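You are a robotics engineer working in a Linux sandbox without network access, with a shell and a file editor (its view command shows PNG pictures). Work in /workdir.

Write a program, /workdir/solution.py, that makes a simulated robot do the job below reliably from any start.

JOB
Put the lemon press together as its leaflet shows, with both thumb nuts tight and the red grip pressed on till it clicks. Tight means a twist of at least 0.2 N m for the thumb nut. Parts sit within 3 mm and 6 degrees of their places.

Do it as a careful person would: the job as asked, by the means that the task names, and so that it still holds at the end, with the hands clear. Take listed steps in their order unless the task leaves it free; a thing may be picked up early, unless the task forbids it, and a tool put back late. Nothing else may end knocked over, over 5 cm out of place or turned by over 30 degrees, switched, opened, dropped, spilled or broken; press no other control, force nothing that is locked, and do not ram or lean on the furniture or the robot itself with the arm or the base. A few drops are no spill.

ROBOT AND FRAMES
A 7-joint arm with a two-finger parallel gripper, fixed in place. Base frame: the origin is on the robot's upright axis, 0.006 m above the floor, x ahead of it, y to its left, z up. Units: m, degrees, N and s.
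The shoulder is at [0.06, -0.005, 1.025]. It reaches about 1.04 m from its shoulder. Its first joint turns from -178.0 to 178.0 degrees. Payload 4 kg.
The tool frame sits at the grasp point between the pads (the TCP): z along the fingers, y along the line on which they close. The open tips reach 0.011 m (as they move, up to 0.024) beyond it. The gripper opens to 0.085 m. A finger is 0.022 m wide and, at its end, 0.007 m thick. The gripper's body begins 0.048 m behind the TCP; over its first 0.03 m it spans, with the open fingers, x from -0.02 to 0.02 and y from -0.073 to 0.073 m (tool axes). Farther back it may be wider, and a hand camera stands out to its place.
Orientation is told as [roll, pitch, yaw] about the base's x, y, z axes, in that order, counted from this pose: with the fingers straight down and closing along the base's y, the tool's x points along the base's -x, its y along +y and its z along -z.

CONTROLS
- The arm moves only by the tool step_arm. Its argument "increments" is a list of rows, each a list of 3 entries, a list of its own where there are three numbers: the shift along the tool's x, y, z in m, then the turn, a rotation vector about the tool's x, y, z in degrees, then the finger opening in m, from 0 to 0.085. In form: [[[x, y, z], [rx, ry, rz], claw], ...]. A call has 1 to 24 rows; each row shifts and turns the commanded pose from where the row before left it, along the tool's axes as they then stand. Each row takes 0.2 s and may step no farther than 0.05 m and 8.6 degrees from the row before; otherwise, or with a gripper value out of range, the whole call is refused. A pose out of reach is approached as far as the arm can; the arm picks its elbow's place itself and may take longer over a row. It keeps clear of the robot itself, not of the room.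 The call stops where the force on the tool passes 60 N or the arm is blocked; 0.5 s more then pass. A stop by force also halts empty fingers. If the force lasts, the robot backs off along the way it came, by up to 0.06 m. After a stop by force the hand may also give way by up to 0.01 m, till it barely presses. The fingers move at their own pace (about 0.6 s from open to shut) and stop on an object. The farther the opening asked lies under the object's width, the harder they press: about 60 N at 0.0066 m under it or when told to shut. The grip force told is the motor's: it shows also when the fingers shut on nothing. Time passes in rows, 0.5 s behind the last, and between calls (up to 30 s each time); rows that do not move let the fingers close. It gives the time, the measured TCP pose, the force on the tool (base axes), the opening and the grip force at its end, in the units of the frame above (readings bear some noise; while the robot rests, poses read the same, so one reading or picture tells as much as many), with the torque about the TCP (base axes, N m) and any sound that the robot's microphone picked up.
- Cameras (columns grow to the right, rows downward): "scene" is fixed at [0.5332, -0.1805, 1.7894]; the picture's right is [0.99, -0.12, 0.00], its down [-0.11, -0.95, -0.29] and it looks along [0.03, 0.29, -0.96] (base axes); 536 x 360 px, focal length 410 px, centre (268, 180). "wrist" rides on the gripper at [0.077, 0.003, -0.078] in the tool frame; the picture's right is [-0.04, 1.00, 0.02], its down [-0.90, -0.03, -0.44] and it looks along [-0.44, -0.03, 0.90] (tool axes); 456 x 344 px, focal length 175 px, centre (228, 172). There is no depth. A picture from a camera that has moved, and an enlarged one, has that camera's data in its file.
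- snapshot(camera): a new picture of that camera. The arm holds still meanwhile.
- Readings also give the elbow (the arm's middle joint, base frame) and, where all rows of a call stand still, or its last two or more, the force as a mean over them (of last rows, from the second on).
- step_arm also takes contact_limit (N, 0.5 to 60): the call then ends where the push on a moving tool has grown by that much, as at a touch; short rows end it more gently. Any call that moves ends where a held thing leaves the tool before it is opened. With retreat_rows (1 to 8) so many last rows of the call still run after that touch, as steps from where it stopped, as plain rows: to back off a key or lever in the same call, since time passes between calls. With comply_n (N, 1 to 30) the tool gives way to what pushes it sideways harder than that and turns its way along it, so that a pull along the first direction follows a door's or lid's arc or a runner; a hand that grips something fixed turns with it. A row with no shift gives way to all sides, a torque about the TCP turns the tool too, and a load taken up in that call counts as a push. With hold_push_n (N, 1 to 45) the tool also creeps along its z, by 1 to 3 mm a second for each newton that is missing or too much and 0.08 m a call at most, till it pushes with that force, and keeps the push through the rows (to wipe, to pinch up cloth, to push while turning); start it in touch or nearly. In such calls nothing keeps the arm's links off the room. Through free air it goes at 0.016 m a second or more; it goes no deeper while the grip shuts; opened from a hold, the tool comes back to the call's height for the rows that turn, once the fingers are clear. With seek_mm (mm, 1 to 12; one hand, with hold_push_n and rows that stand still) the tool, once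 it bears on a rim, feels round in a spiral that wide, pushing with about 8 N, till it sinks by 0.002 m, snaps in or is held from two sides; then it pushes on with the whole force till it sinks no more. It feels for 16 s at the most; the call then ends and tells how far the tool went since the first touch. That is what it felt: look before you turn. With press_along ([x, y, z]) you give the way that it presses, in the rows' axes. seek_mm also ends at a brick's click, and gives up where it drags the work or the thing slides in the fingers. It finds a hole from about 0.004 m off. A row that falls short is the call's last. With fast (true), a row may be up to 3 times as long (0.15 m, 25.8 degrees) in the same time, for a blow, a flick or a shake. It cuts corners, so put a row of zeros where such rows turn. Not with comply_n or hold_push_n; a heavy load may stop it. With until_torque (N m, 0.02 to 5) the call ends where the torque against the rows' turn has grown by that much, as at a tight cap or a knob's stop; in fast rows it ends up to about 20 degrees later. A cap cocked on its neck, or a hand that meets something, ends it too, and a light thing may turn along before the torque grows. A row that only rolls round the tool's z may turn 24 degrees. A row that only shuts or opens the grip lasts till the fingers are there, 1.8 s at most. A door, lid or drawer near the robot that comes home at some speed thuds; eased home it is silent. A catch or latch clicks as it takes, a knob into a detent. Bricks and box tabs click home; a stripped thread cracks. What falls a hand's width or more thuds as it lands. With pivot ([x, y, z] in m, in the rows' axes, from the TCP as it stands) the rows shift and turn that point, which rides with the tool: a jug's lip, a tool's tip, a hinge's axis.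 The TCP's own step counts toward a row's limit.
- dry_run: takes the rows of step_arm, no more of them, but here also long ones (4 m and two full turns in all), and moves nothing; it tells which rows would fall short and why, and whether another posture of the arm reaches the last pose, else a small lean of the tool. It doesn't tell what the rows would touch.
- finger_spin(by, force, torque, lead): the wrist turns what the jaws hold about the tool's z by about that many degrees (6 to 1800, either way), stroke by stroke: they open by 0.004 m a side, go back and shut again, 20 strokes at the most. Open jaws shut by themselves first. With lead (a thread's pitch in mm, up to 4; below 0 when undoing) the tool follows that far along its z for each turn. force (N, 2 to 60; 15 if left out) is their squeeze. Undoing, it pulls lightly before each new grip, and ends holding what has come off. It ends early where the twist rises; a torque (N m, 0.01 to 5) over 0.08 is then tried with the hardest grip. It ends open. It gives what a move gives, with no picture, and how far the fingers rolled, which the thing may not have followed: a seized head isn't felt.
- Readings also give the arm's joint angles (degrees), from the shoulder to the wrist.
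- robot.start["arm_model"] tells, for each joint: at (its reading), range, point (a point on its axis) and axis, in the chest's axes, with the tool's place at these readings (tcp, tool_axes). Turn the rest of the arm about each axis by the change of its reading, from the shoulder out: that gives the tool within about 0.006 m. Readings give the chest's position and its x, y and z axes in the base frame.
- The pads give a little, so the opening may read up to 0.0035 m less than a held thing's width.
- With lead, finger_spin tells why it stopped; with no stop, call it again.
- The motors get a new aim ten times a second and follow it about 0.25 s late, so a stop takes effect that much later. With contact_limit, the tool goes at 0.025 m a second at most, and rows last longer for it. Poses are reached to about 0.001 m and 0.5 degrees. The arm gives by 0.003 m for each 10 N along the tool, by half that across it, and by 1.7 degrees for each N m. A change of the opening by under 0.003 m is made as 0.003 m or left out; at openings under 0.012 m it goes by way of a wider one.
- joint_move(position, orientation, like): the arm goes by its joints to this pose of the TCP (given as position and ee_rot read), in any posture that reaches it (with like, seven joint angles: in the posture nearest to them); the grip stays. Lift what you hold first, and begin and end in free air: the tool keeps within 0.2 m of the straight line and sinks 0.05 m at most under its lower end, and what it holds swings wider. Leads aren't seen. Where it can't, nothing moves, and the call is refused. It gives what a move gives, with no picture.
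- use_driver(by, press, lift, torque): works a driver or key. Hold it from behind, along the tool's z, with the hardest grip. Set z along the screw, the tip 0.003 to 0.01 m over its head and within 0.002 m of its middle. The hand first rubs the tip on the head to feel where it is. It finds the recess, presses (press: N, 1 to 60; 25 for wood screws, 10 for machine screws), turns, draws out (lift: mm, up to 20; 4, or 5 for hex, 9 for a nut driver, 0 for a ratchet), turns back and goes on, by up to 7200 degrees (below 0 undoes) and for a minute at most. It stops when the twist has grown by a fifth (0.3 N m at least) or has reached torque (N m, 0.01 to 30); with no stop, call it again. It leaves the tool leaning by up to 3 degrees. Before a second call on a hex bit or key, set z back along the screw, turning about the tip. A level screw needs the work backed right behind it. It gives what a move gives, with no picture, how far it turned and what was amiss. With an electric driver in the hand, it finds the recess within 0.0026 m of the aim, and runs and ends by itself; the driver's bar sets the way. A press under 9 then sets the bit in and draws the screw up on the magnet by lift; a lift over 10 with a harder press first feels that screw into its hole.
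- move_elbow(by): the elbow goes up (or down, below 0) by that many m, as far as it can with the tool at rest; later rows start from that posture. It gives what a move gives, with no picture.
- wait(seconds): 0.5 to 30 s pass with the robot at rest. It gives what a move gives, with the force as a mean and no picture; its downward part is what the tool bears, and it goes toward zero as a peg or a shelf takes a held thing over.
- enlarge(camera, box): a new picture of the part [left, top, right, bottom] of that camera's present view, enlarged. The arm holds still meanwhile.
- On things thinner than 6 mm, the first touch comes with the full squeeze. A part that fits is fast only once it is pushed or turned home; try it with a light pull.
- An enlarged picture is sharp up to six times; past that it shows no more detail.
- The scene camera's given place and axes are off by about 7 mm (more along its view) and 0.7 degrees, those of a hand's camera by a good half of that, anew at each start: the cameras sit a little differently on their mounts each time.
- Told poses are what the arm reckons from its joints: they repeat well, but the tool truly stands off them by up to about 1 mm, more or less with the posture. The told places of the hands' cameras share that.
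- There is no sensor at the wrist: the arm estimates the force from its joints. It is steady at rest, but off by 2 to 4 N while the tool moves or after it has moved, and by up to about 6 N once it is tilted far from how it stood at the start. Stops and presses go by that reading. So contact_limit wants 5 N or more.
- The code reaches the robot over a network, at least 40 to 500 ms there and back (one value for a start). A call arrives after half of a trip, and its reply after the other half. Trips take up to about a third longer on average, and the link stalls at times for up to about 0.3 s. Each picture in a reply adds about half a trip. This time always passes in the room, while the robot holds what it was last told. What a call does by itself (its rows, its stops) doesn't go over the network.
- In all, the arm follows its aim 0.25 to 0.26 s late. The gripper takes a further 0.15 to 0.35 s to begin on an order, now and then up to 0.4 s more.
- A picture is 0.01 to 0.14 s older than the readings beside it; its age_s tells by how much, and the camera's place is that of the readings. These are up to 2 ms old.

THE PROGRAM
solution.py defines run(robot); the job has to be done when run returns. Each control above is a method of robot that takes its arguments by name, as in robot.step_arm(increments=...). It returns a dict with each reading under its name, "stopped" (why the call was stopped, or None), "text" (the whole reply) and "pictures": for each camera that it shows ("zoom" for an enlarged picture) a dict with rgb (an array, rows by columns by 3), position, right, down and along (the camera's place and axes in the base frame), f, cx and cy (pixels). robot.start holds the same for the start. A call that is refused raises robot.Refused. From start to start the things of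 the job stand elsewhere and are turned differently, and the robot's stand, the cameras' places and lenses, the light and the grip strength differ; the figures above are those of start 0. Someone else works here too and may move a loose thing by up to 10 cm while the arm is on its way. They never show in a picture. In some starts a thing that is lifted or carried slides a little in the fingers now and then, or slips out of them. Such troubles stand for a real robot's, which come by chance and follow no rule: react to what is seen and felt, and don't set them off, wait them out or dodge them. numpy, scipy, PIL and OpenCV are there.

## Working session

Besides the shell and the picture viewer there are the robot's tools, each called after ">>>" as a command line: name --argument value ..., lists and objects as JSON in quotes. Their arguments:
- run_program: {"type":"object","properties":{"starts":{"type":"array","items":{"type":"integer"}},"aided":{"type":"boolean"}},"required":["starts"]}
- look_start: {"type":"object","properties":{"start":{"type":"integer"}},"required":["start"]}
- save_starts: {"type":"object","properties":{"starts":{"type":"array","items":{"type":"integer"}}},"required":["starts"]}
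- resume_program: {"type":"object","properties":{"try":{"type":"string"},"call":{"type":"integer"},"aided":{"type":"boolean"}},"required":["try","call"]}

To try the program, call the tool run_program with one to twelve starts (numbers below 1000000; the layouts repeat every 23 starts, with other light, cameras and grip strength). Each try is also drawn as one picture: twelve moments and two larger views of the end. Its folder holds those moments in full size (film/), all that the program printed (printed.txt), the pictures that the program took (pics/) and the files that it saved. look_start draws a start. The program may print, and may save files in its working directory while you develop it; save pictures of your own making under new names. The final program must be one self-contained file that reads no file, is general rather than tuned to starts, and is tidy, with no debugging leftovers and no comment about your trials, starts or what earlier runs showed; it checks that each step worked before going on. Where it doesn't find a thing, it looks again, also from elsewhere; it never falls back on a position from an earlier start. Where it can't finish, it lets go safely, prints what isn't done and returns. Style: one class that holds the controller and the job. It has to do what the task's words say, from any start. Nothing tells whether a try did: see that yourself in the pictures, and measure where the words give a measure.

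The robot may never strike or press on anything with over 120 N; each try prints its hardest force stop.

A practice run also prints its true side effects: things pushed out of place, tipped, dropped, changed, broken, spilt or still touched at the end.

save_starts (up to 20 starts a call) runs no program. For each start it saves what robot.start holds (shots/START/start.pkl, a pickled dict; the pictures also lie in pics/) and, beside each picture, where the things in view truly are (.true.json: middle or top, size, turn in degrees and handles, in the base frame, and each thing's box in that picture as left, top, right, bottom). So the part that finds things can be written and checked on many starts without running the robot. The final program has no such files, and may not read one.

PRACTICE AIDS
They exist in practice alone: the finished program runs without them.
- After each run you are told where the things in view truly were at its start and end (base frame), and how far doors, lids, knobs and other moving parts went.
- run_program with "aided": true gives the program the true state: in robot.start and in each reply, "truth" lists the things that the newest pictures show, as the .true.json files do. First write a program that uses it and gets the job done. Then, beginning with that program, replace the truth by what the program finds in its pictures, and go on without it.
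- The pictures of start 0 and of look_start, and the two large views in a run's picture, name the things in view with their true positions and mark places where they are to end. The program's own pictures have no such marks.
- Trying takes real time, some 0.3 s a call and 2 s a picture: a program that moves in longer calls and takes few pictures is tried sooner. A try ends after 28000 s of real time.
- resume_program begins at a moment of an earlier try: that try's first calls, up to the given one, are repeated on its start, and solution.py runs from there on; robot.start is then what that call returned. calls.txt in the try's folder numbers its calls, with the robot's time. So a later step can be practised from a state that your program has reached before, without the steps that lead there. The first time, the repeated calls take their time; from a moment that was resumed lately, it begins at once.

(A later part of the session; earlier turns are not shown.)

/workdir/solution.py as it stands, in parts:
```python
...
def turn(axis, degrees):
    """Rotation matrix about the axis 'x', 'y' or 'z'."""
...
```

```bash
cd /workdir
ls runs | grep '01[012]'; for d in runs/012_*; do cat $d/printed.txt | cut -c1-220 | head -24; done; tail -32 runs/012_*/solution.py | cut -c1-220
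```

```text
010_start3
011_start3
012_start3
[-112.0, 174.0]
0.3 the twist at the wrist rose to the torque asked for 1.0 2 None [-112.0, 166.0]
0.3 the twist at the wrist rose to the torque asked for 0.0 2 None [-112.0, 165.0]
0.4 the twist at the wrist rose to the torque asked for 10.0 2 None [-112.0, 157.0]
0.4 the twist at the wrist rose to the torque asked for 1.0 2 None [-112.0, 154.0]
0.5 the twist at the wrist rose to the torque asked for 1.0 2 None [-112.0, 152.0]
0.5 the twist at the wrist rose to the torque asked for 1.0 2 None [-112.0, 151.0]
0.6 the twist at the wrist rose to the torque asked for 1.0 2 None [-112.0, 149.0]
0.7 the twist at the wrist rose to the torque asked for 1.0 2 None [-112.0, 144.0]
0.8 the twist at the wrist rose to the torque asked for 1.0 2 None [-112.0, 139.0]
1.0 the twist at the wrist rose to the torque asked for 1.0 2 None [-113.0, 133.0]
1.2 None 30.0 1 None [-114.0, 120.0]
1.5 None 30.0 1 None [-115.0, 117.0]
import numpy as np
def run(robot):
    def go(d,c,**k): return robot.step_arm(increments=[[[0,0,0],[0,0,d],c]],**k)
    def tr():
        t=robot.snapshot(camera='wrist')['truth']; return [x['yaw'] for x in t if x['name']=='lemon press base' or x['name']=='thumb nut' and x['centre'][1]<.2]
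    print(tr())
    for tq in (.3,.3,.4,.4,.5,.5,.6,.7,.8,1.0,1.2,1.5):
        r=robot.finger_spin(by=30,force=20,torque=tq,lead=1.25)
        print(tq,r['stopped'],r.get('fingers rolled'),r.get('strokes'),r.get('heard'),tr())
```

```bash
cd /workdir && cat > solution.py <<'E'
import numpy as np
def run(robot):
    def tr(r):
        p=r['position']; t=robot.enlarge(camera='wrist',box=[128,150,328,300])['truth']
        b=[x for x in t if x['name'] in('crossbar',)]; n=[x for x in t if x['name']=='thumb nut' and x['centre'][2]>.86]
        return [x['yaw'] for x in b],[(x['yaw'],x['tilt'],np.round((np.array(x['centre'])-p)*1e3).astype(int).tolist()) for x in n]
    def show(tag,r): print(tag,str(r['stopped'])[:50],r.get('fingers rolled',''),r.get('strokes',''),r.get('heard') or '','Tz',r['torque'][2],'j7',r['joint angles'][6],'o',r['opening'],tr(r))
    def go(d,c,n=1,**k): return robot.step_arm(increments=[[[0,0,d/360*.00125],[0,0,d],c]]*n,**k)
    r=robot.start; show('start',r)
    if r['opening']<.03:
        for i in range(4): show('turn',go(5,.020,4,until_torque=.2))
        show('spin',robot.finger_spin(by=200,force=30,torque=.25,lead=1.25))
        return
    show('spin',robot.finger_spin(by=600,force=30,torque=.25,lead=1.25))
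    show('free',go(-10,.04,3)); show('free',go(5,.04)); show('free',go(5,.04))
    show('grip',go(0,.02))
    for i in range(9): show('turn',go(4,.02))
    show('open',go(0,.04))
E
```

```text
(no output)
```

>>> resume_program --try "015_start32" --call 562 --aided true

```text
start 32: the program ran to its end; ended at 898 s after 31 calls; force stops 0; side effects: the hand isn't clear of press nut; picture: runs/016_start32/film.png
truly, at the start (base frame, m): lemon press base middle [0.588, -0.118, 0.821], turned -87.0 degrees; steel beaker middle [0.385, -0.414, 0.768], turned 54.0 degrees; short sleeve middle [0.498, -0.022, 0.76], turned 39.0 degrees; short sleeve middle [0.536, 0.05, 0.771], turned -70.0 degrees; ring bridge middle [0.412, 0.129, 0.755], turned -1.0 degrees; pip strainer middle [0.6, -0.626, 0.755], turned 0.0 degrees; reamer cone middle [0.513, -0.576, 0.761], turned -162.0 degrees; domed plunger middle [0.661, -0.523, 0.799], turned 86.0 degrees; long sleeve middle [0.353, 0.058, 0.782], turned 30.0 degrees; long sleeve middle [0.471, 0.051, 0.782], turned 144.0 degrees; crossbar middle [0.399, 0.199, 0.756], turned -162.0 degrees; guide bush middle [0.597, -0.383, 0.753], turned 118.0 degrees; thumb nut middle [0.65, 0.144, 0.74], turned 124.0 degrees; thumb nut middle [0.658, 0.074, 0.74], turned -12.0 degrees; palm grip middle [0.38, -0.567, 0.758], turned -25.0 degrees; peg board middle [0.463, 0.117, 0.746], turned -84.0 degrees
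truly, at the end (base frame, m): lemon press base middle [0.596, -0.117, 0.821], turned -94.0 degrees; steel beaker middle [0.597, -0.117, 0.773], turned -41.0 degrees; short sleeve middle [0.591, -0.18, 0.777], turned 103.0 degrees; ring bridge middle [0.596, -0.118, 0.808], turned -94.0 degrees; pip strainer middle [0.596, -0.117, 0.817], turned -18.0 degrees; domed plunger middle [0.597, -0.117, 0.871], turned 37.0 degrees; long sleeve middle [0.592, -0.18, 0.85], turned 18.0 degrees; long sleeve middle [0.6, -0.055, 0.85], turned -38.0 degrees; crossbar middle [0.597, -0.117, 0.892], turned 86.0 degrees; guide bush middle [0.597, -0.118, 0.897], turned 80.0 degrees; thumb nut middle [0.592, -0.18, 0.904], turned -109.0 degrees; thumb nut middle [0.658, 0.074, 0.74], turned -12.0 degrees; palm grip middle [0.38, -0.567, 0.758], turned -25.0 degrees; lemon press leaflet middle [0.809, -0.218, 0.865], turned -88.0 degrees; peg board middle [0.463, 0.117, 0.746], turned -84.0 degrees; draining board middle [0.508, -0.504, 0.738], turned -89.0 degrees
start None    Tz -0.14 j7 -164.8 o 0.0384 ([93.0], [(-94.0, 0, [0, -1, -21])])
spin the twist at the wrist rose to the torque asked fo 0.0 2  Tz -0.16 j7 -5.8 o 0.0384 ([93.0], [(-95.0, 0, [0, 0, -21])])
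free None    Tz -0.14 j7 20.8 o 0.0412 ([93.0], [(-95.0, 0, [0, 0, -21])])
free None    Tz -0.19 j7 16.3 o 0.0412 ([93.0], [(-95.0, 0, [0, 0, -21])])
free None    Tz -0.09 j7 11.5 o 0.0412 ([93.0], [(-95.0, 0, [0, 0, -21])])
grip None    Tz 0.07 j7 11.6 o 0.0276 ([93.0], [(-95.0, 0, [0, 0, -21])])
turn None    Tz 0.28 j7 9.2 o 0.0276 ([93.0], [(-97.0, 0, [0, 0, -21])])
turn None    Tz 0.05 j7 5.4 o 0.0271 ([93.0], [(-98.0, 0, [0, 0, -21])])
turn None    Tz 0.07 j7 1.6 o 0.0271 ([93.0], [(-98.0, 0, [0, 0, -21])])
turn None    Tz -0.2 j7 -2.3 o 0.0265 ([93.0], [(-98.0, 0, [0, 0, -21])])
turn None    Tz -0.24 j7 -5.8 o 0.026 ([93.0], [(-98.0, 0, [0, 0, -21])])
turn None    Tz 0.15 j7 -8.6 o 0.0255 ([92.0], [(-98.0, 0, [0, 0, -21])])
turn None    Tz 0.27 j7 -12.1 o 0.0255 ([92.0], [(-101.0, 0, [0, 0, -21])])
turn None    Tz 0.25 j7 -15.5 o 0.0255 ([90.0], [(-105.0, 0, [0, 1, -21])])
turn None    Tz 0.06 j7 -19.5 o 0.026 ([86.0], [(-109.0, 0, [0, 0, -21])])
open None    Tz -0.09 j7 -20.0 o 0.0396 ([86.0], [(-109.0, 0, [0, 0, -21])])
```

>>> resume_program --try "015_start7" --call 512 --aided true

```text
start 7: the program ran to its end; ended at 711 s after 11 calls; force stops 0; side effects: the hand isn't clear of press nut; picture: runs/017_start7/film.png
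truly, at the start (base frame, m): lemon press base middle [0.487, -0.158, 0.833], turned -48.0 degrees; steel beaker middle [0.419, -0.466, 0.781], turned -26.0 degrees; short sleeve middle [0.469, 0.018, 0.784], turned 90.0 degrees; short sleeve middle [0.294, 0.027, 0.773], turned -32.0 degrees; ring bridge middle [0.406, 0.087, 0.767], turned -162.0 degrees; pip strainer middle [0.379, -0.568, 0.768], turned 12.0 degrees; reamer cone middle [0.558, -0.498, 0.775], turned 159.0 degrees; domed plunger middle [0.646, -0.557, 0.813], turned 16.0 degrees; long sleeve middle [0.387, 0.001, 0.794], turned 145.0 degrees; long sleeve middle [0.532, -0.006, 0.794], turned -52.0 degrees; crossbar middle [0.403, 0.164, 0.768], turned -178.0 degrees; guide bush middle [0.649, -0.456, 0.767], turned 146.0 degrees; thumb nut middle [0.598, 0.064, 0.763], turned 131.0 degrees; thumb nut middle [0.595, 0.127, 0.763], turned -177.0 degrees; palm grip middle [0.452, -0.565, 0.771], turned -10.0 degrees; peg board middle [0.462, 0.079, 0.758], turned -88.0 degrees
truly, at the end (base frame, m): lemon press base middle [0.488, -0.158, 0.833], turned -48.0 degrees; short sleeve middle [0.446, -0.111, 0.789], turned -14.0 degrees; short sleeve middle [0.53, -0.205, 0.789], turned 98.0 degrees; ring bridge middle [0.489, -0.158, 0.821], turned 132.0 degrees; pip strainer middle [0.488, -0.158, 0.83], turned 24.0 degrees; domed plunger middle [0.489, -0.158, 0.883], turned 27.0 degrees; long sleeve middle [0.447, -0.111, 0.862], turned 126.0 degrees; long sleeve middle [0.53, -0.205, 0.862], turned -56.0 degrees; crossbar middle [0.489, -0.158, 0.905], turned 132.0 degrees; guide bush middle [0.488, -0.157, 0.909], turned 176.0 degrees; thumb nut middle [0.598, 0.064, 0.763], turned 131.0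 degrees; thumb nut middle [0.53, -0.205, 0.923], turned -126.0 degrees; palm grip middle [0.452, -0.565, 0.771], turned -10.0 degrees; lemon press leaflet middle [0.794, -0.135, 0.878], turned -83.0 degrees; peg board middle [0.462, 0.079, 0.758], turned -88.0 degrees; draining board middle [0.487, -0.514, 0.751], turned -88.0 degrees
start stopped in row 4: the force on the tool changed by    Tz 0.12 j7 -38.1 o 0.0255 ([132.0], [(154.0, 0, [0, -1, -20])])
turn None    Tz 0.2 j7 -55.0 o 0.0255 ([132.0], [(135.0, 0, [0, -1, -20])])
turn None    Tz 0.03 j7 -72.4 o 0.0255 ([132.0], [(114.0, 0, [0, -1, -21])])
turn None    Tz 0.1 j7 -90.7 o 0.0255 ([132.0], [(94.0, 0, [0, -1, -21])])
turn None    Tz 0.13 j7 -108.1 o 0.0255 ([132.0], [(74.0, 0, [0, -1, -21])])
spin None 200.0 3  Tz 0.04 j7 -111.6 o 0.0384 ([132.0], [(-126.0, 0, [1, 0, -20])])
```

```bash
cd /workdir && wc -l src/*.py && ls tools runs | head -80
```

```text
  116 src/00_head.py
  164 src/10_shapes.py
  190 src/15_parts.py
  174 src/20_vision.py
  143 src/22_calibrate.py
  208 src/24_search.py
  155 src/30_hand.py
  227 src/50_arm.py
  124 src/55_find.py
  482 src/60_work.py
    2 src/90_run.py
 1985 total
runs:
002_start4
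004_start0
005_start0
005_start2
006_start24
007_start0
007_start10
007_start11
007_start2
007_start3
007_start4
007_start5
007_start6
007_start7
007_start8
007_start9
008_start0
009_start0
009_start3
009_start7
010_start3
011_start3
012_start3
013_start0
013_start3
013_start7
013_start8
014_start25
014_start27
014_start28
014_start29
014_start32
014_start7
015_start0
015_start24
015_start25
015_start27
015_start28
015_start29
015_start32
015_start33
015_start34
015_start7
016_start32
017_start7

tools:
L.sh
S.sh
ba0.py
build.sh
common.py
ed.py
lg.py
mos.py
moves.py
sf1.py
sf2.py
sf3.py
sf4.py
sfc.py
stat.py
t_base.py
t_base2.py
t_cal.py
t_det.py
t_fing.py
t_fing2.py
t_fing3.py
t_fing4.py
t_first.py
t_fit.py
t_grip.py
t_leaf.py
t_mount.py
t_plan.py
v.py
```

```bash
cd /workdir && cat src/00_head.py src/10_shapes.py src/15_parts.py
```

```text
"""Assembles the lemon press in the order of its leaflet.

The hand camera is calibrated on a first survey of the table. Every part is
then found and measured by fitting the edges of its model to the pictures: on
the table, in the fingers, and once more in its seat.
"""
import colorsys
import contextlib
import functools
import itertools
from types import SimpleNamespace

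import cv2
import numpy as np
from scipy.linalg import eigvalsh
from scipy.sparse import coo_matrix
from scipy.sparse.csgraph import connected_components
from scipy.spatial import cKDTree
from scipy.spatial.transform import Rotation

MM = 0.001
UP = np.array([0.0, 0.0, 1.0])
LEVEL = np.array([1.0, 1.0, 0.0])
WORK_HEIGHTS = (0.66, 1.05)     # the table and all on it are sought in between
TABLE_HEIGHTS = np.arange(0.68, 0.81, 0.008)
BOARD, RAIL, PEG = 0.0115, 0.019, 0.03      # their heights over the table
SEEN = 0.25     # the share of its edges that has to show of a thing
STILL_ROWS = 2  # let the arm come to rest after a fast move
MOST_ACTIONS = 18   # takes, puts and checks that one step of the leaflet gets


def require(condition, setback):
    if not condition:
        raise RuntimeError(setback)


# ---------------------------------------------------------------- geometry

def unit(v):
    return v / (np.linalg.norm(v, axis=-1, keepdims=True) + 1e-12)


def wrap(degrees, period=360.0):
    return (degrees + period / 2) % period - period / 2


def turn(axis, degrees):
    """Rotation matrix about the axis 'x', 'y' or 'z'."""
    i, j = {"x": (1, 2), "y": (2, 0), "z": (0, 1)}[axis]
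    cos, sin = np.cos(np.radians(degrees)), np.sin(np.radians(degrees))
    axes = np.eye(3)
    axes[i, i], axes[i, j], axes[j, i], axes[j, j] = cos, -sin, sin, cos
    return axes


def spin(vector):
    """Rotation matrix of a rotation vector in radians."""
    return Rotation.from_rotvec(vector).as_matrix()


def rotvec(axes):
    return Rotation.from_matrix(axes).as_rotvec()


def swing(a, b):
    """Rotation vector of the shortest turn of direction a onto b."""
    axis = np.cross(a, b)
    size = np.linalg.norm(axis)
    if size < 1e-9:
        axis = np.cross(a, np.roll(a, 1))
    return unit(axis) * np.arctan2(size, np.dot(a, b))


def frame(position=(0, 0, 0), axes=None):
    pose = np.eye(4)
    pose[:3, 3] = position
    if axes is not None:
        pose[:3, :3] = axes
    return pose


def inverse(pose):
    return frame(-pose[:3, 3] @ pose[:3, :3], pose[:3, :3].T)


def shifted(pose, by):
    return frame(pose[:3, 3] + by, pose[:3, :3])


def apply(pose, points):
    return np.asarray(points) @ pose[:3, :3].T + pose[:3, 3]


def at_height(pose, height):
    return shifted(pose, UP * (height - pose[2, 3]))


def apart(a, b):
    """Level distance between two poses."""
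    return np.linalg.norm((a - b)[:2, 3])


def angle_between(a, b):
    return np.degrees(np.arccos(np.clip((np.sum(a[:3, :3] * b[:3, :3]) - 1) / 2,
                                        -1, 1)))


def lean(pose):
    """Degrees by which a pose's z axis stands off the vertical."""
    return np.degrees(np.arccos(np.clip(pose[2, 2], -1, 1)))


def bearing(v):
    return np.degrees(np.arctan2(v[1], v[0]))


# ------------------------------------------------------------------ shapes

def arc(x, y, radius, start=0.0, end=360.0):
    """Points of an arc in mm; a falling angle makes the rim of a hole."""
    angles = np.radians(np.linspace(start, end, 40))
    return np.c_[x + radius * np.cos(angles), y + radius * np.sin(angles)]


def turned(profile, x=0.0, outline=1.0):
    """Solid of revolution about an upright axis at x.

    The profile lists (radius, height, mark) in mm, outward along the foot and
    then up. The mark tells how clearly that rim shows as a line, and outline
    the same for the solid's silhouette.
    """
    profile = np.array(profile, float)
    corners, centre = profile[:, :2] * MM, np.array([x * MM, 0, 0])
    sides = np.roll(corners, -1, 0) - corners
    normals = unit(sides[:, ::-1] * [1, -1])

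    def round_axis(radius, spacing, least):
        count = max(least, int(2 * np.pi * radius / spacing))
        angles = np.arange(count) * 2 * np.pi / count
        return np.c_[np.cos(angles), np.sin(angles), np.zeros(count)]

    rims, flanks, skin = [], [], []
    for i, (radius, height) in enumerate(corners):
        if radius > 0:
            out = round_axis(radius, 2.5 * MM, 24)
            faces = [out * n[0] + UP * n[1] for n in normals[[i - 1, i]]]
            rims.append(np.c_[
                centre + out * radius + UP * height, np.cross(UP, out),
                faces[0], faces[1],
                np.tile([profile[i, 2], outline], (len(out), 1))])
        length = np.linalg.norm(sides[i])
        if radius + abs(sides[i, 0]) == 0:
            continue
        count = int(np.ceil(length / (3 * MM)))
        for share in (np.arange(count) + 0.5) / count:
            r, z = corners[i] + share * sides[i]
            flanks.append([centre[0], 0, z, r, *normals[i], outline])
            out = round_axis(r, 5 * MM, 6)
            skin.append(np.c_[centre + out * r + UP * z,
                              out * normals[i, 0] + UP * normals[i, 1]])

    def hides(points, eye):
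        """Which points have a face of the solid between them and the eye."""
        start = (points - centre)[:, None]
        ray = (eye - points)[:, None]
        nr, nz = normals.T
        level = (corners * normals).sum(1) - nz * start[..., 2]
        slope = -nz * ray[..., 2]
        a = nr ** 2 * (ray[..., :2] ** 2).sum(-1) - slope ** 2 + 1e-18
        b = nr ** 2 * (start * ray)[..., :2].sum(-1) - level * slope
        c = nr ** 2 * (start[..., :2] ** 2).sum(-1) - level ** 2
        square = b * b - a * c
        root = np.sqrt(np.maximum(square, 0))
        hidden = np.zeros(len(points), bool)
        for t in ((root - b) / a, (-root - b) / a):
            hit = start + t[..., None] * ray
            dr = np.hypot(hit[..., 0], hit[..., 1]) - corners[:, 0]
            dz = hit[..., 2] - corners[:, 1]
            along = (dr * sides[:, 0] + dz * sides[:, 1]) / (sides ** 2).sum(1)
            hidden |= ((t > 0) & (t < 1) & (along >= 0) & (along <= 1)
                       & (abs(dr * nr + dz * nz) < 1e-6)).any(1)
        return hidden

    return SimpleNamespace(rims=np.vstack(rims), flanks=np.array(flanks),
                           skin=np.vstack(skin), hides=hides)


def plate(loops, low, high):
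    """Flat solid between two heights; its loops have it on their left."""
    rims, skin = [], []
    for loop in loops:
        loop = np.vstack([loop, loop[:1]])
        run = np.r_[0, np.cumsum(np.linalg.norm(np.diff(loop, axis=0), axis=1))]
        marks = np.linspace(0, run[-1], max(20, int(run[-1] / 3)), False)
        before, at, after = (
            np.c_[np.interp((marks + d) % run[-1], run, loop[:, 0]),
                  np.interp((marks + d) % run[-1], run, loop[:, 1]),
                  0 * marks] * MM for d in (-0.5, 0, 0.5))
        along = unit(after - before)
        out = np.cross(along, UP)
        for height, side, mark in ((low, -1, 0.0), (high, 1, 1.0)):
            rims.append(np.c_[
                at + UP * height * MM, along, out,
                np.tile([0, 0, side, mark, 0.6 + 0.4 * mark], (len(at), 1))])
            skin.append(np.c_[at + UP * (height - side) * MM, out][::2])
    reach, fine = np.abs(np.vstack(loops)).max() + 1, 5
    size = int(2 * reach * fine)
    face = cv2.fillPoly(
        np.zeros((size, size), np.uint8),
        [np.round((loop + reach) * fine).astype(np.int32) for loop in loops], 1)
    rows, columns = np.nonzero(face[::4 * fine, ::4 * fine])
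    skin.append(np.c_[(np.c_[columns, rows] * 4 - reach) * MM,
                      np.tile([high * MM, 0, 0, 1], (len(rows), 1))])

    def hides(points, eye):
        ray = eye - points
        levels = np.linspace(low + 1, high, 4)[:, None] * MM
        t = (levels - points[:, 2]) / (ray[:, 2] + 1e-12)
        hit = (points + t[..., None] * ray)[..., :2] / MM
        cell = np.clip(np.round((hit + reach) * fine), 0, size - 1).astype(int)
        inside = face[cell[..., 1], cell[..., 0]] > 0
        return (inside & (t > 0) & (t < 1)).any(0)

    return SimpleNamespace(rims=np.vstack(rims), flanks=np.zeros((0, 7)),
                           skin=np.vstack(skin), hides=hides)


def wires(lines):
    """Lines, each by its two ends in mm, that show from the side of +x."""
    rims = np.array([np.r_[a + share * (b - a), unit(b - a), 1, 0, 0, 1, 0, 0, 1, 1]
                     for a, b in np.array(lines) * MM
                     for share in np.linspace(0.15, 0.85, 8)])
    return SimpleNamespace(rims=rims, flanks=np.zeros((0, 7)), skin=rims[:, :6],
                           hides=lambda points, eye: np.zeros(len(points), bool))


def joined(*solids):
    return SimpleNamespace(
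        rims=np.vstack([s.rims for s in solids]),
        flanks=np.vstack([s.flanks for s in solids]),
        skin=np.vstack([s.skin for s in solids]),
        hides=lambda points, eye: np.any(
            [s.hides(points, eye) for s in solids], axis=0))


def bar(span, width, boss, bore, hole, height):
    """Bar with a round boss in the middle and a hole for each rod."""
    neck = np.degrees(np.arcsin(width / boss))
    half = np.vstack([arc(span, 0, width, -90, 90),
                      arc(0, 0, boss, neck, 180 - neck)])
    holes = [arc(x, 0, radius, 360, 0)
             for x, radius in ((0, bore), (span, hole), (-span, hole))]
    return plate([np.vstack([half, -half])] + holes, 0, height)


def edges_seen(solid, eye):
    """Points, directions and weights of the lines that an eye sees."""
    rims = solid.rims
    sight = eye - rims[:, :3]
    first = (sight * rims[:, 6:9]).sum(1) > 0
    second = (sight * rims[:, 9:12]).sum(1) > 0
    weight = np.where(first != second, rims[:, 12:].max(1), rims[:, 12] * first)
    lines = [np.c_[rims[:, :6], unit(rims[:, 6:9] + rims[:, 9:12]), weight]]
    centre = solid.flanks[:, :3]
    radius, nr, nz, mark = solid.flanks[:, 3:].T[:, :, None]
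    sight = eye - centre
    cos = (nr * radius - nz * sight[:, 2:]) / (
        nr * np.linalg.norm(sight[:, :2], axis=1, keepdims=True) + 1e-12)
    for side in (-1, 1):
        angle = (np.arctan2(sight[:, 1:2], sight[:, :1])
                 + side * np.arccos(np.clip(cos, -1, 1)))
        out = np.c_[np.cos(angle), np.sin(angle), 0 * angle]
        lines.append(np.c_[centre + out * radius, UP * nr - out * nz,
                           out * nr + UP * nz, mark * (abs(cos) < 0.95)])
    lines = np.vstack(lines)
    lines = lines[lines[:, 9] > 0]
    lines = lines[~solid.hides(lines[:, :3] + 0.2 * MM * lines[:, 6:9], eye)]
    return lines[:, :3], lines[:, 3:6], lines[:, 9]


# ------------------------------------------------------------------- parts
# Lengths are those of the drawing in mm; the real parts share one scale.

ROD_X, ROD_TOP = 68.0, 191.0
USUAL_SCALE = 0.96


def rod(x, foot):
    return turned([(0, foot, 0), (3.75, foot, 0), (3.75, 177.9, 0),
                   (3.93, 178, 1), (3.93, 188, 0), (2.85, ROD_TOP, 1),
                   (0, ROD_TOP, 0)], x)


def base_plate():
    corners = [arc(x * 65.8, y * 26, 28.5, 90 * i, 90 * i + 90)
               for i, (x, y) in enumerate([(1, 1), (-1, 1), (-1, -1), (1, -1)])]
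    ring = turned([(26.1, 18, 0.4), (30.7, 18, 0.4), (30.7, 23, 0.6),
                   (27.5, 23, 0.6)], outline=0.6)
    return joined(plate([np.vstack(corners)], 3, 16.3), ring)


def sleeve(radius, height, outline):
    return turned([(5.4, 0, 0.5), (radius, 0, outline), (radius, height, 1),
                   (5.4, height, 0.5), (4.35, height - 1.15, 1),
                   (4.35, 1.15, 1)], outline=outline)


def thumb_nut():
    angles = np.radians(np.arange(0, 360, 5.0))
    lobes = (14.39 + 0.62 * np.cos(6 * angles)) * [np.cos(angles), np.sin(angles)]
    hole = 4.56 * np.c_[np.cos(angles), -np.sin(angles)][::12]
    collar = turned([(4, 0, 0), (9, 0, 0.5), (9, 5, 0), (4, 5, 0)], outline=0)
    return joined(plate([lobes.T, hole], 5, 16), collar)


def kind(solid, height, colour, **more):
    """A kind of part. Its looks repeat after period degrees, or it is round.
    It stands at one of its tilts, or lies at a fallen one."""
    return SimpleNamespace(**{
        "solid": solid, "height": height * MM, "colour": colour, "count": 1,
        "period": 0, "tilts": (0,), "fallen": (), "rough": 0.2 * MM,
        "least_lean": 2, **more})


# hue and its spread in degrees, least and most saturation, most lightness
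COLOURS = {"yellow": (48, 12, 0.4, 1, 9), "orange": (28, 8, 0.65, 1, 9),
           "red": (2, 8, 0.55, 1, 9), "brass": (40, 12, 0.5, 1, 9),
           "black": (0, 180, 0, 0.42, 0.62), "steel": (0, 180, 0, 0.6, 9),
           "white": (0, 180, 0, 0.4, 9)}
KINDS = {       # the largest first, as they are searched for
    "base": kind(joined(base_plate(), rod(-ROD_X, 18), rod(ROD_X, 18)),
                 ROD_TOP, "yellow", period=180),
    "ring bridge": kind(bar(ROD_X, 14, 38, 26, 4.55, 7.8), 8, "yellow",
                        period=180),
    "crossbar": kind(bar(ROD_X, 11.7, 18.75, 10.3, 4.65, 9.7), 10, "black",
                     period=180),
    "pip strainer": kind(
        turned([(0, 0, 0), (25, 0, 1), (25, 6, 0), (38.15, 6, 1),
                (39.15, 24, 1), (36.7, 24, 0.5), (35.2, 9.9, 0.2),
                (4, 9.9, 0.3), (4, 18.1, 0.3), (1.7, 21, 0.3), (0, 21, 0)]),
        24, "white"),
    "domed plunger": kind(
        turned([(0, 0, 0), (33.6, 0, 0.2), (33.6, 25.8, 1), (19.1, 43.5, 0),
                (5.95, 45.2, 0.5), (5.95, 107.8, 1), (4.8, 109.1, 1),
                (3, 109.1, 0.3), (3, 117.5, 1), (1.4, 120, 1), (0, 120, 0)],
               outline=0.5), 120, "steel", fallen=(108,)),
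    "steel beaker": kind(
        turned([(0, 0, 0), (24.9, 0, 0.2), (27.35, 50.3, 1), (26, 50.3, 1),
                (23.4, 1.7, 0.3), (0, 1.7, 0)], outline=0.2), 52, "steel",
        fallen=(87,)),
    "palm grip": kind(
        turned([(0, 0, 0), (10.8, 0, 0), (18.8, 8, 0), (21.1, 13, 0),
                (21.1, 19, 0), (20.3, 23.8, 0), (15.8, 27.9, 0), (8, 29.3, 0),
                (0, 30, 0)]), 30, "red", tilts=(0, 47), rough=0.3 * MM,
        least_lean=12),
    "reamer cone": kind(
        turned([(0, 0, 0), (22.2, 0, 1), (21.9, 8.2, 0), (21, 16.4, 0),
                (18.8, 24.6, 0), (12.7, 31.7, 0), (5.1, 35.8, 0),
                (0, 37.6, 0)]), 37.6, "orange", fallen=(95,), rough=0.5 * MM,
        least_lean=10),
    "guide bush": kind(
        turned([(6.55, 0, 0.5), (9.5, 0, 0.5), (9.5, 10, 0), (14, 10, 1),
                (14, 20, 1), (7, 20, 0.5), (6.55, 19.4, 1)]), 20, "brass",
        fallen=(90,)),
    "thumb nut": kind(thumb_nut(), 16, "black", count=2, period=60,
                      fallen=(90,)),
    "short sleeve": kind(sleeve(9.35, 60, 1), 60, "black", count=2,
                         fallen=(90,)),
    "long sleeve": kind(sleeve(8, 82, 0.25), 82, "steel", count=2,
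                        fallen=(90,)),
}
REVERSIBLE = ("short sleeve", "long sleeve")
FASTENED = ("thumb nut", "palm grip")
ANY_PITCH = range(-70, 71, 10)


def hold(width, height, bite, **more):
    """How a part is held: its width there, and the point of its axis that
    lies by bite behind the finger tips. It may be let go by one of its drops
    above its seat, where a rod, peg or stem already guides it."""
    return SimpleNamespace(**{
        "width": width * MM, "height": height * MM, "bite": bite * MM,
        "pitches": range(-40, 51, 10), "squeeze": 7 * MM, "drops": (0,), **more})


HOLDS = {
    "steel beaker": hold(53.6, 46, 9, squeeze=4.5 * MM),
    "short sleeve": hold(18.7, 51, 8, pitches=ANY_PITCH, drops=(0, 30, 66)),
    "ring bridge": hold(76, 4, 6, pitches=range(-20, 31, 10)),
    "pip strainer": hold(78.2, 21, 9, squeeze=4.5 * MM),
    "reamer cone": hold(44, 9, 4, drops=(0, 3, 6)),
    "domed plunger": hold(11.9, 88, 14, pitches=ANY_PITCH),
    "long sleeve": hold(16, 70, 11, pitches=ANY_PITCH),
    "crossbar": hold(37.8, 5, 6.5, pitches=range(-20, 31, 10)),
    "guide bush": hold(28, 16, 3.5, drops=(0, 2, 4, 6)),
    "thumb nut": hold(29, 11, 6, pitches=(0,)),
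    "palm grip": hold(42, 16, 8)}


def step(name, side, entry, caught, foot, guides=()):
    """A step of the leaflet, by the heights of the part's foot: at entry it
    meets its guides (the rods, unless parts are named), below caught they hold
    it safely, and at foot it is home."""
    return SimpleNamespace(name=name, x=side * ROD_X * MM, entry=entry * MM,
                           caught=caught * MM, foot=foot * MM, guides=guides)


STEPS = [
    step("short sleeve", -1, ROD_TOP, 170, 18),
    step("short sleeve", 1, ROD_TOP, 170, 18),
    step("steel beaker", 0, 23, 20.5, 18, ["base"]),
    step("ring bridge", 0, ROD_TOP, 170, 78),
    step("pip strainer", 0, 86, 82.5, 80, ["ring bridge"]),
    step("reamer cone", 0, 101, 97.5, 90, ["pip strainer"]),
    step("domed plunger", 0, 104, 94, 90, ["pip strainer"]),
    step("long sleeve", -1, ROD_TOP, 170, 86),
    step("long sleeve", 1, ROD_TOP, 170, 86),
    step("crossbar", 0, 199, 183, 168),
    step("guide bush", 0, 199, 175.5, 168, ["domed plunger", "crossbar"]),
    step("thumb nut", -1, ROD_TOP, 187.5, 178),
    step("thumb nut", 1, ROD_TOP, 187.5, 178),
    step("palm grip", 0, 210, 205, 199, ["domed plunger"])]
ROD_TIP = rod(0, 172)
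FEELING = [turn("z", 137.5 * i) @ [0.65 * MM * np.sqrt(max(i - 1, 0)), 0, 0]
           for i in range(12)]      # a spiral of aims round a seat
THREAD_LEAD = 1.25
NUT_TORQUE = 0.6    # 0.2 N m and ample room for the error of the wrist's reading


def make_thing(name, pose, scale):
    return SimpleNamespace(name=name, solid=KINDS[name].solid, pose=pose,
                           scale=scale, rough=KINDS[name].rough, aside=False)


def altered(thing, **changes):
    return SimpleNamespace(**{**vars(thing), **changes})


def to_world(thing, points):
    return apply(thing.pose, np.asarray(points) * thing.scale)


def to_local(thing, points):
    return apply(inverse(thing.pose), points) / thing.scale


def skin_of(thing):
    return to_world(thing, thing.solid.skin[:, :3])


def middle_of(thing):
    return to_world(thing, UP * KINDS[thing.name].height / 2)


def width_of(part):
    return HOLDS[part.name].width * part.scale


def resting_tilts(part):
    """How a part may be set down: upright, as it lay, or half way round."""
    tilt = lean(part.pose)
    return (0,) + (90, -90) * (tilt > 130).item() + (tilt, -tilt) * (tilt > 8).item()


def swung(thing, axes, pivot=None):
    """The thing turned further by these axes, about a pivot or its middle."""
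    pivot = middle_of(thing) if pivot is None else pivot
    return altered(thing, pose=frame(pivot - axes @ pivot, axes) @ thing.pose)
```

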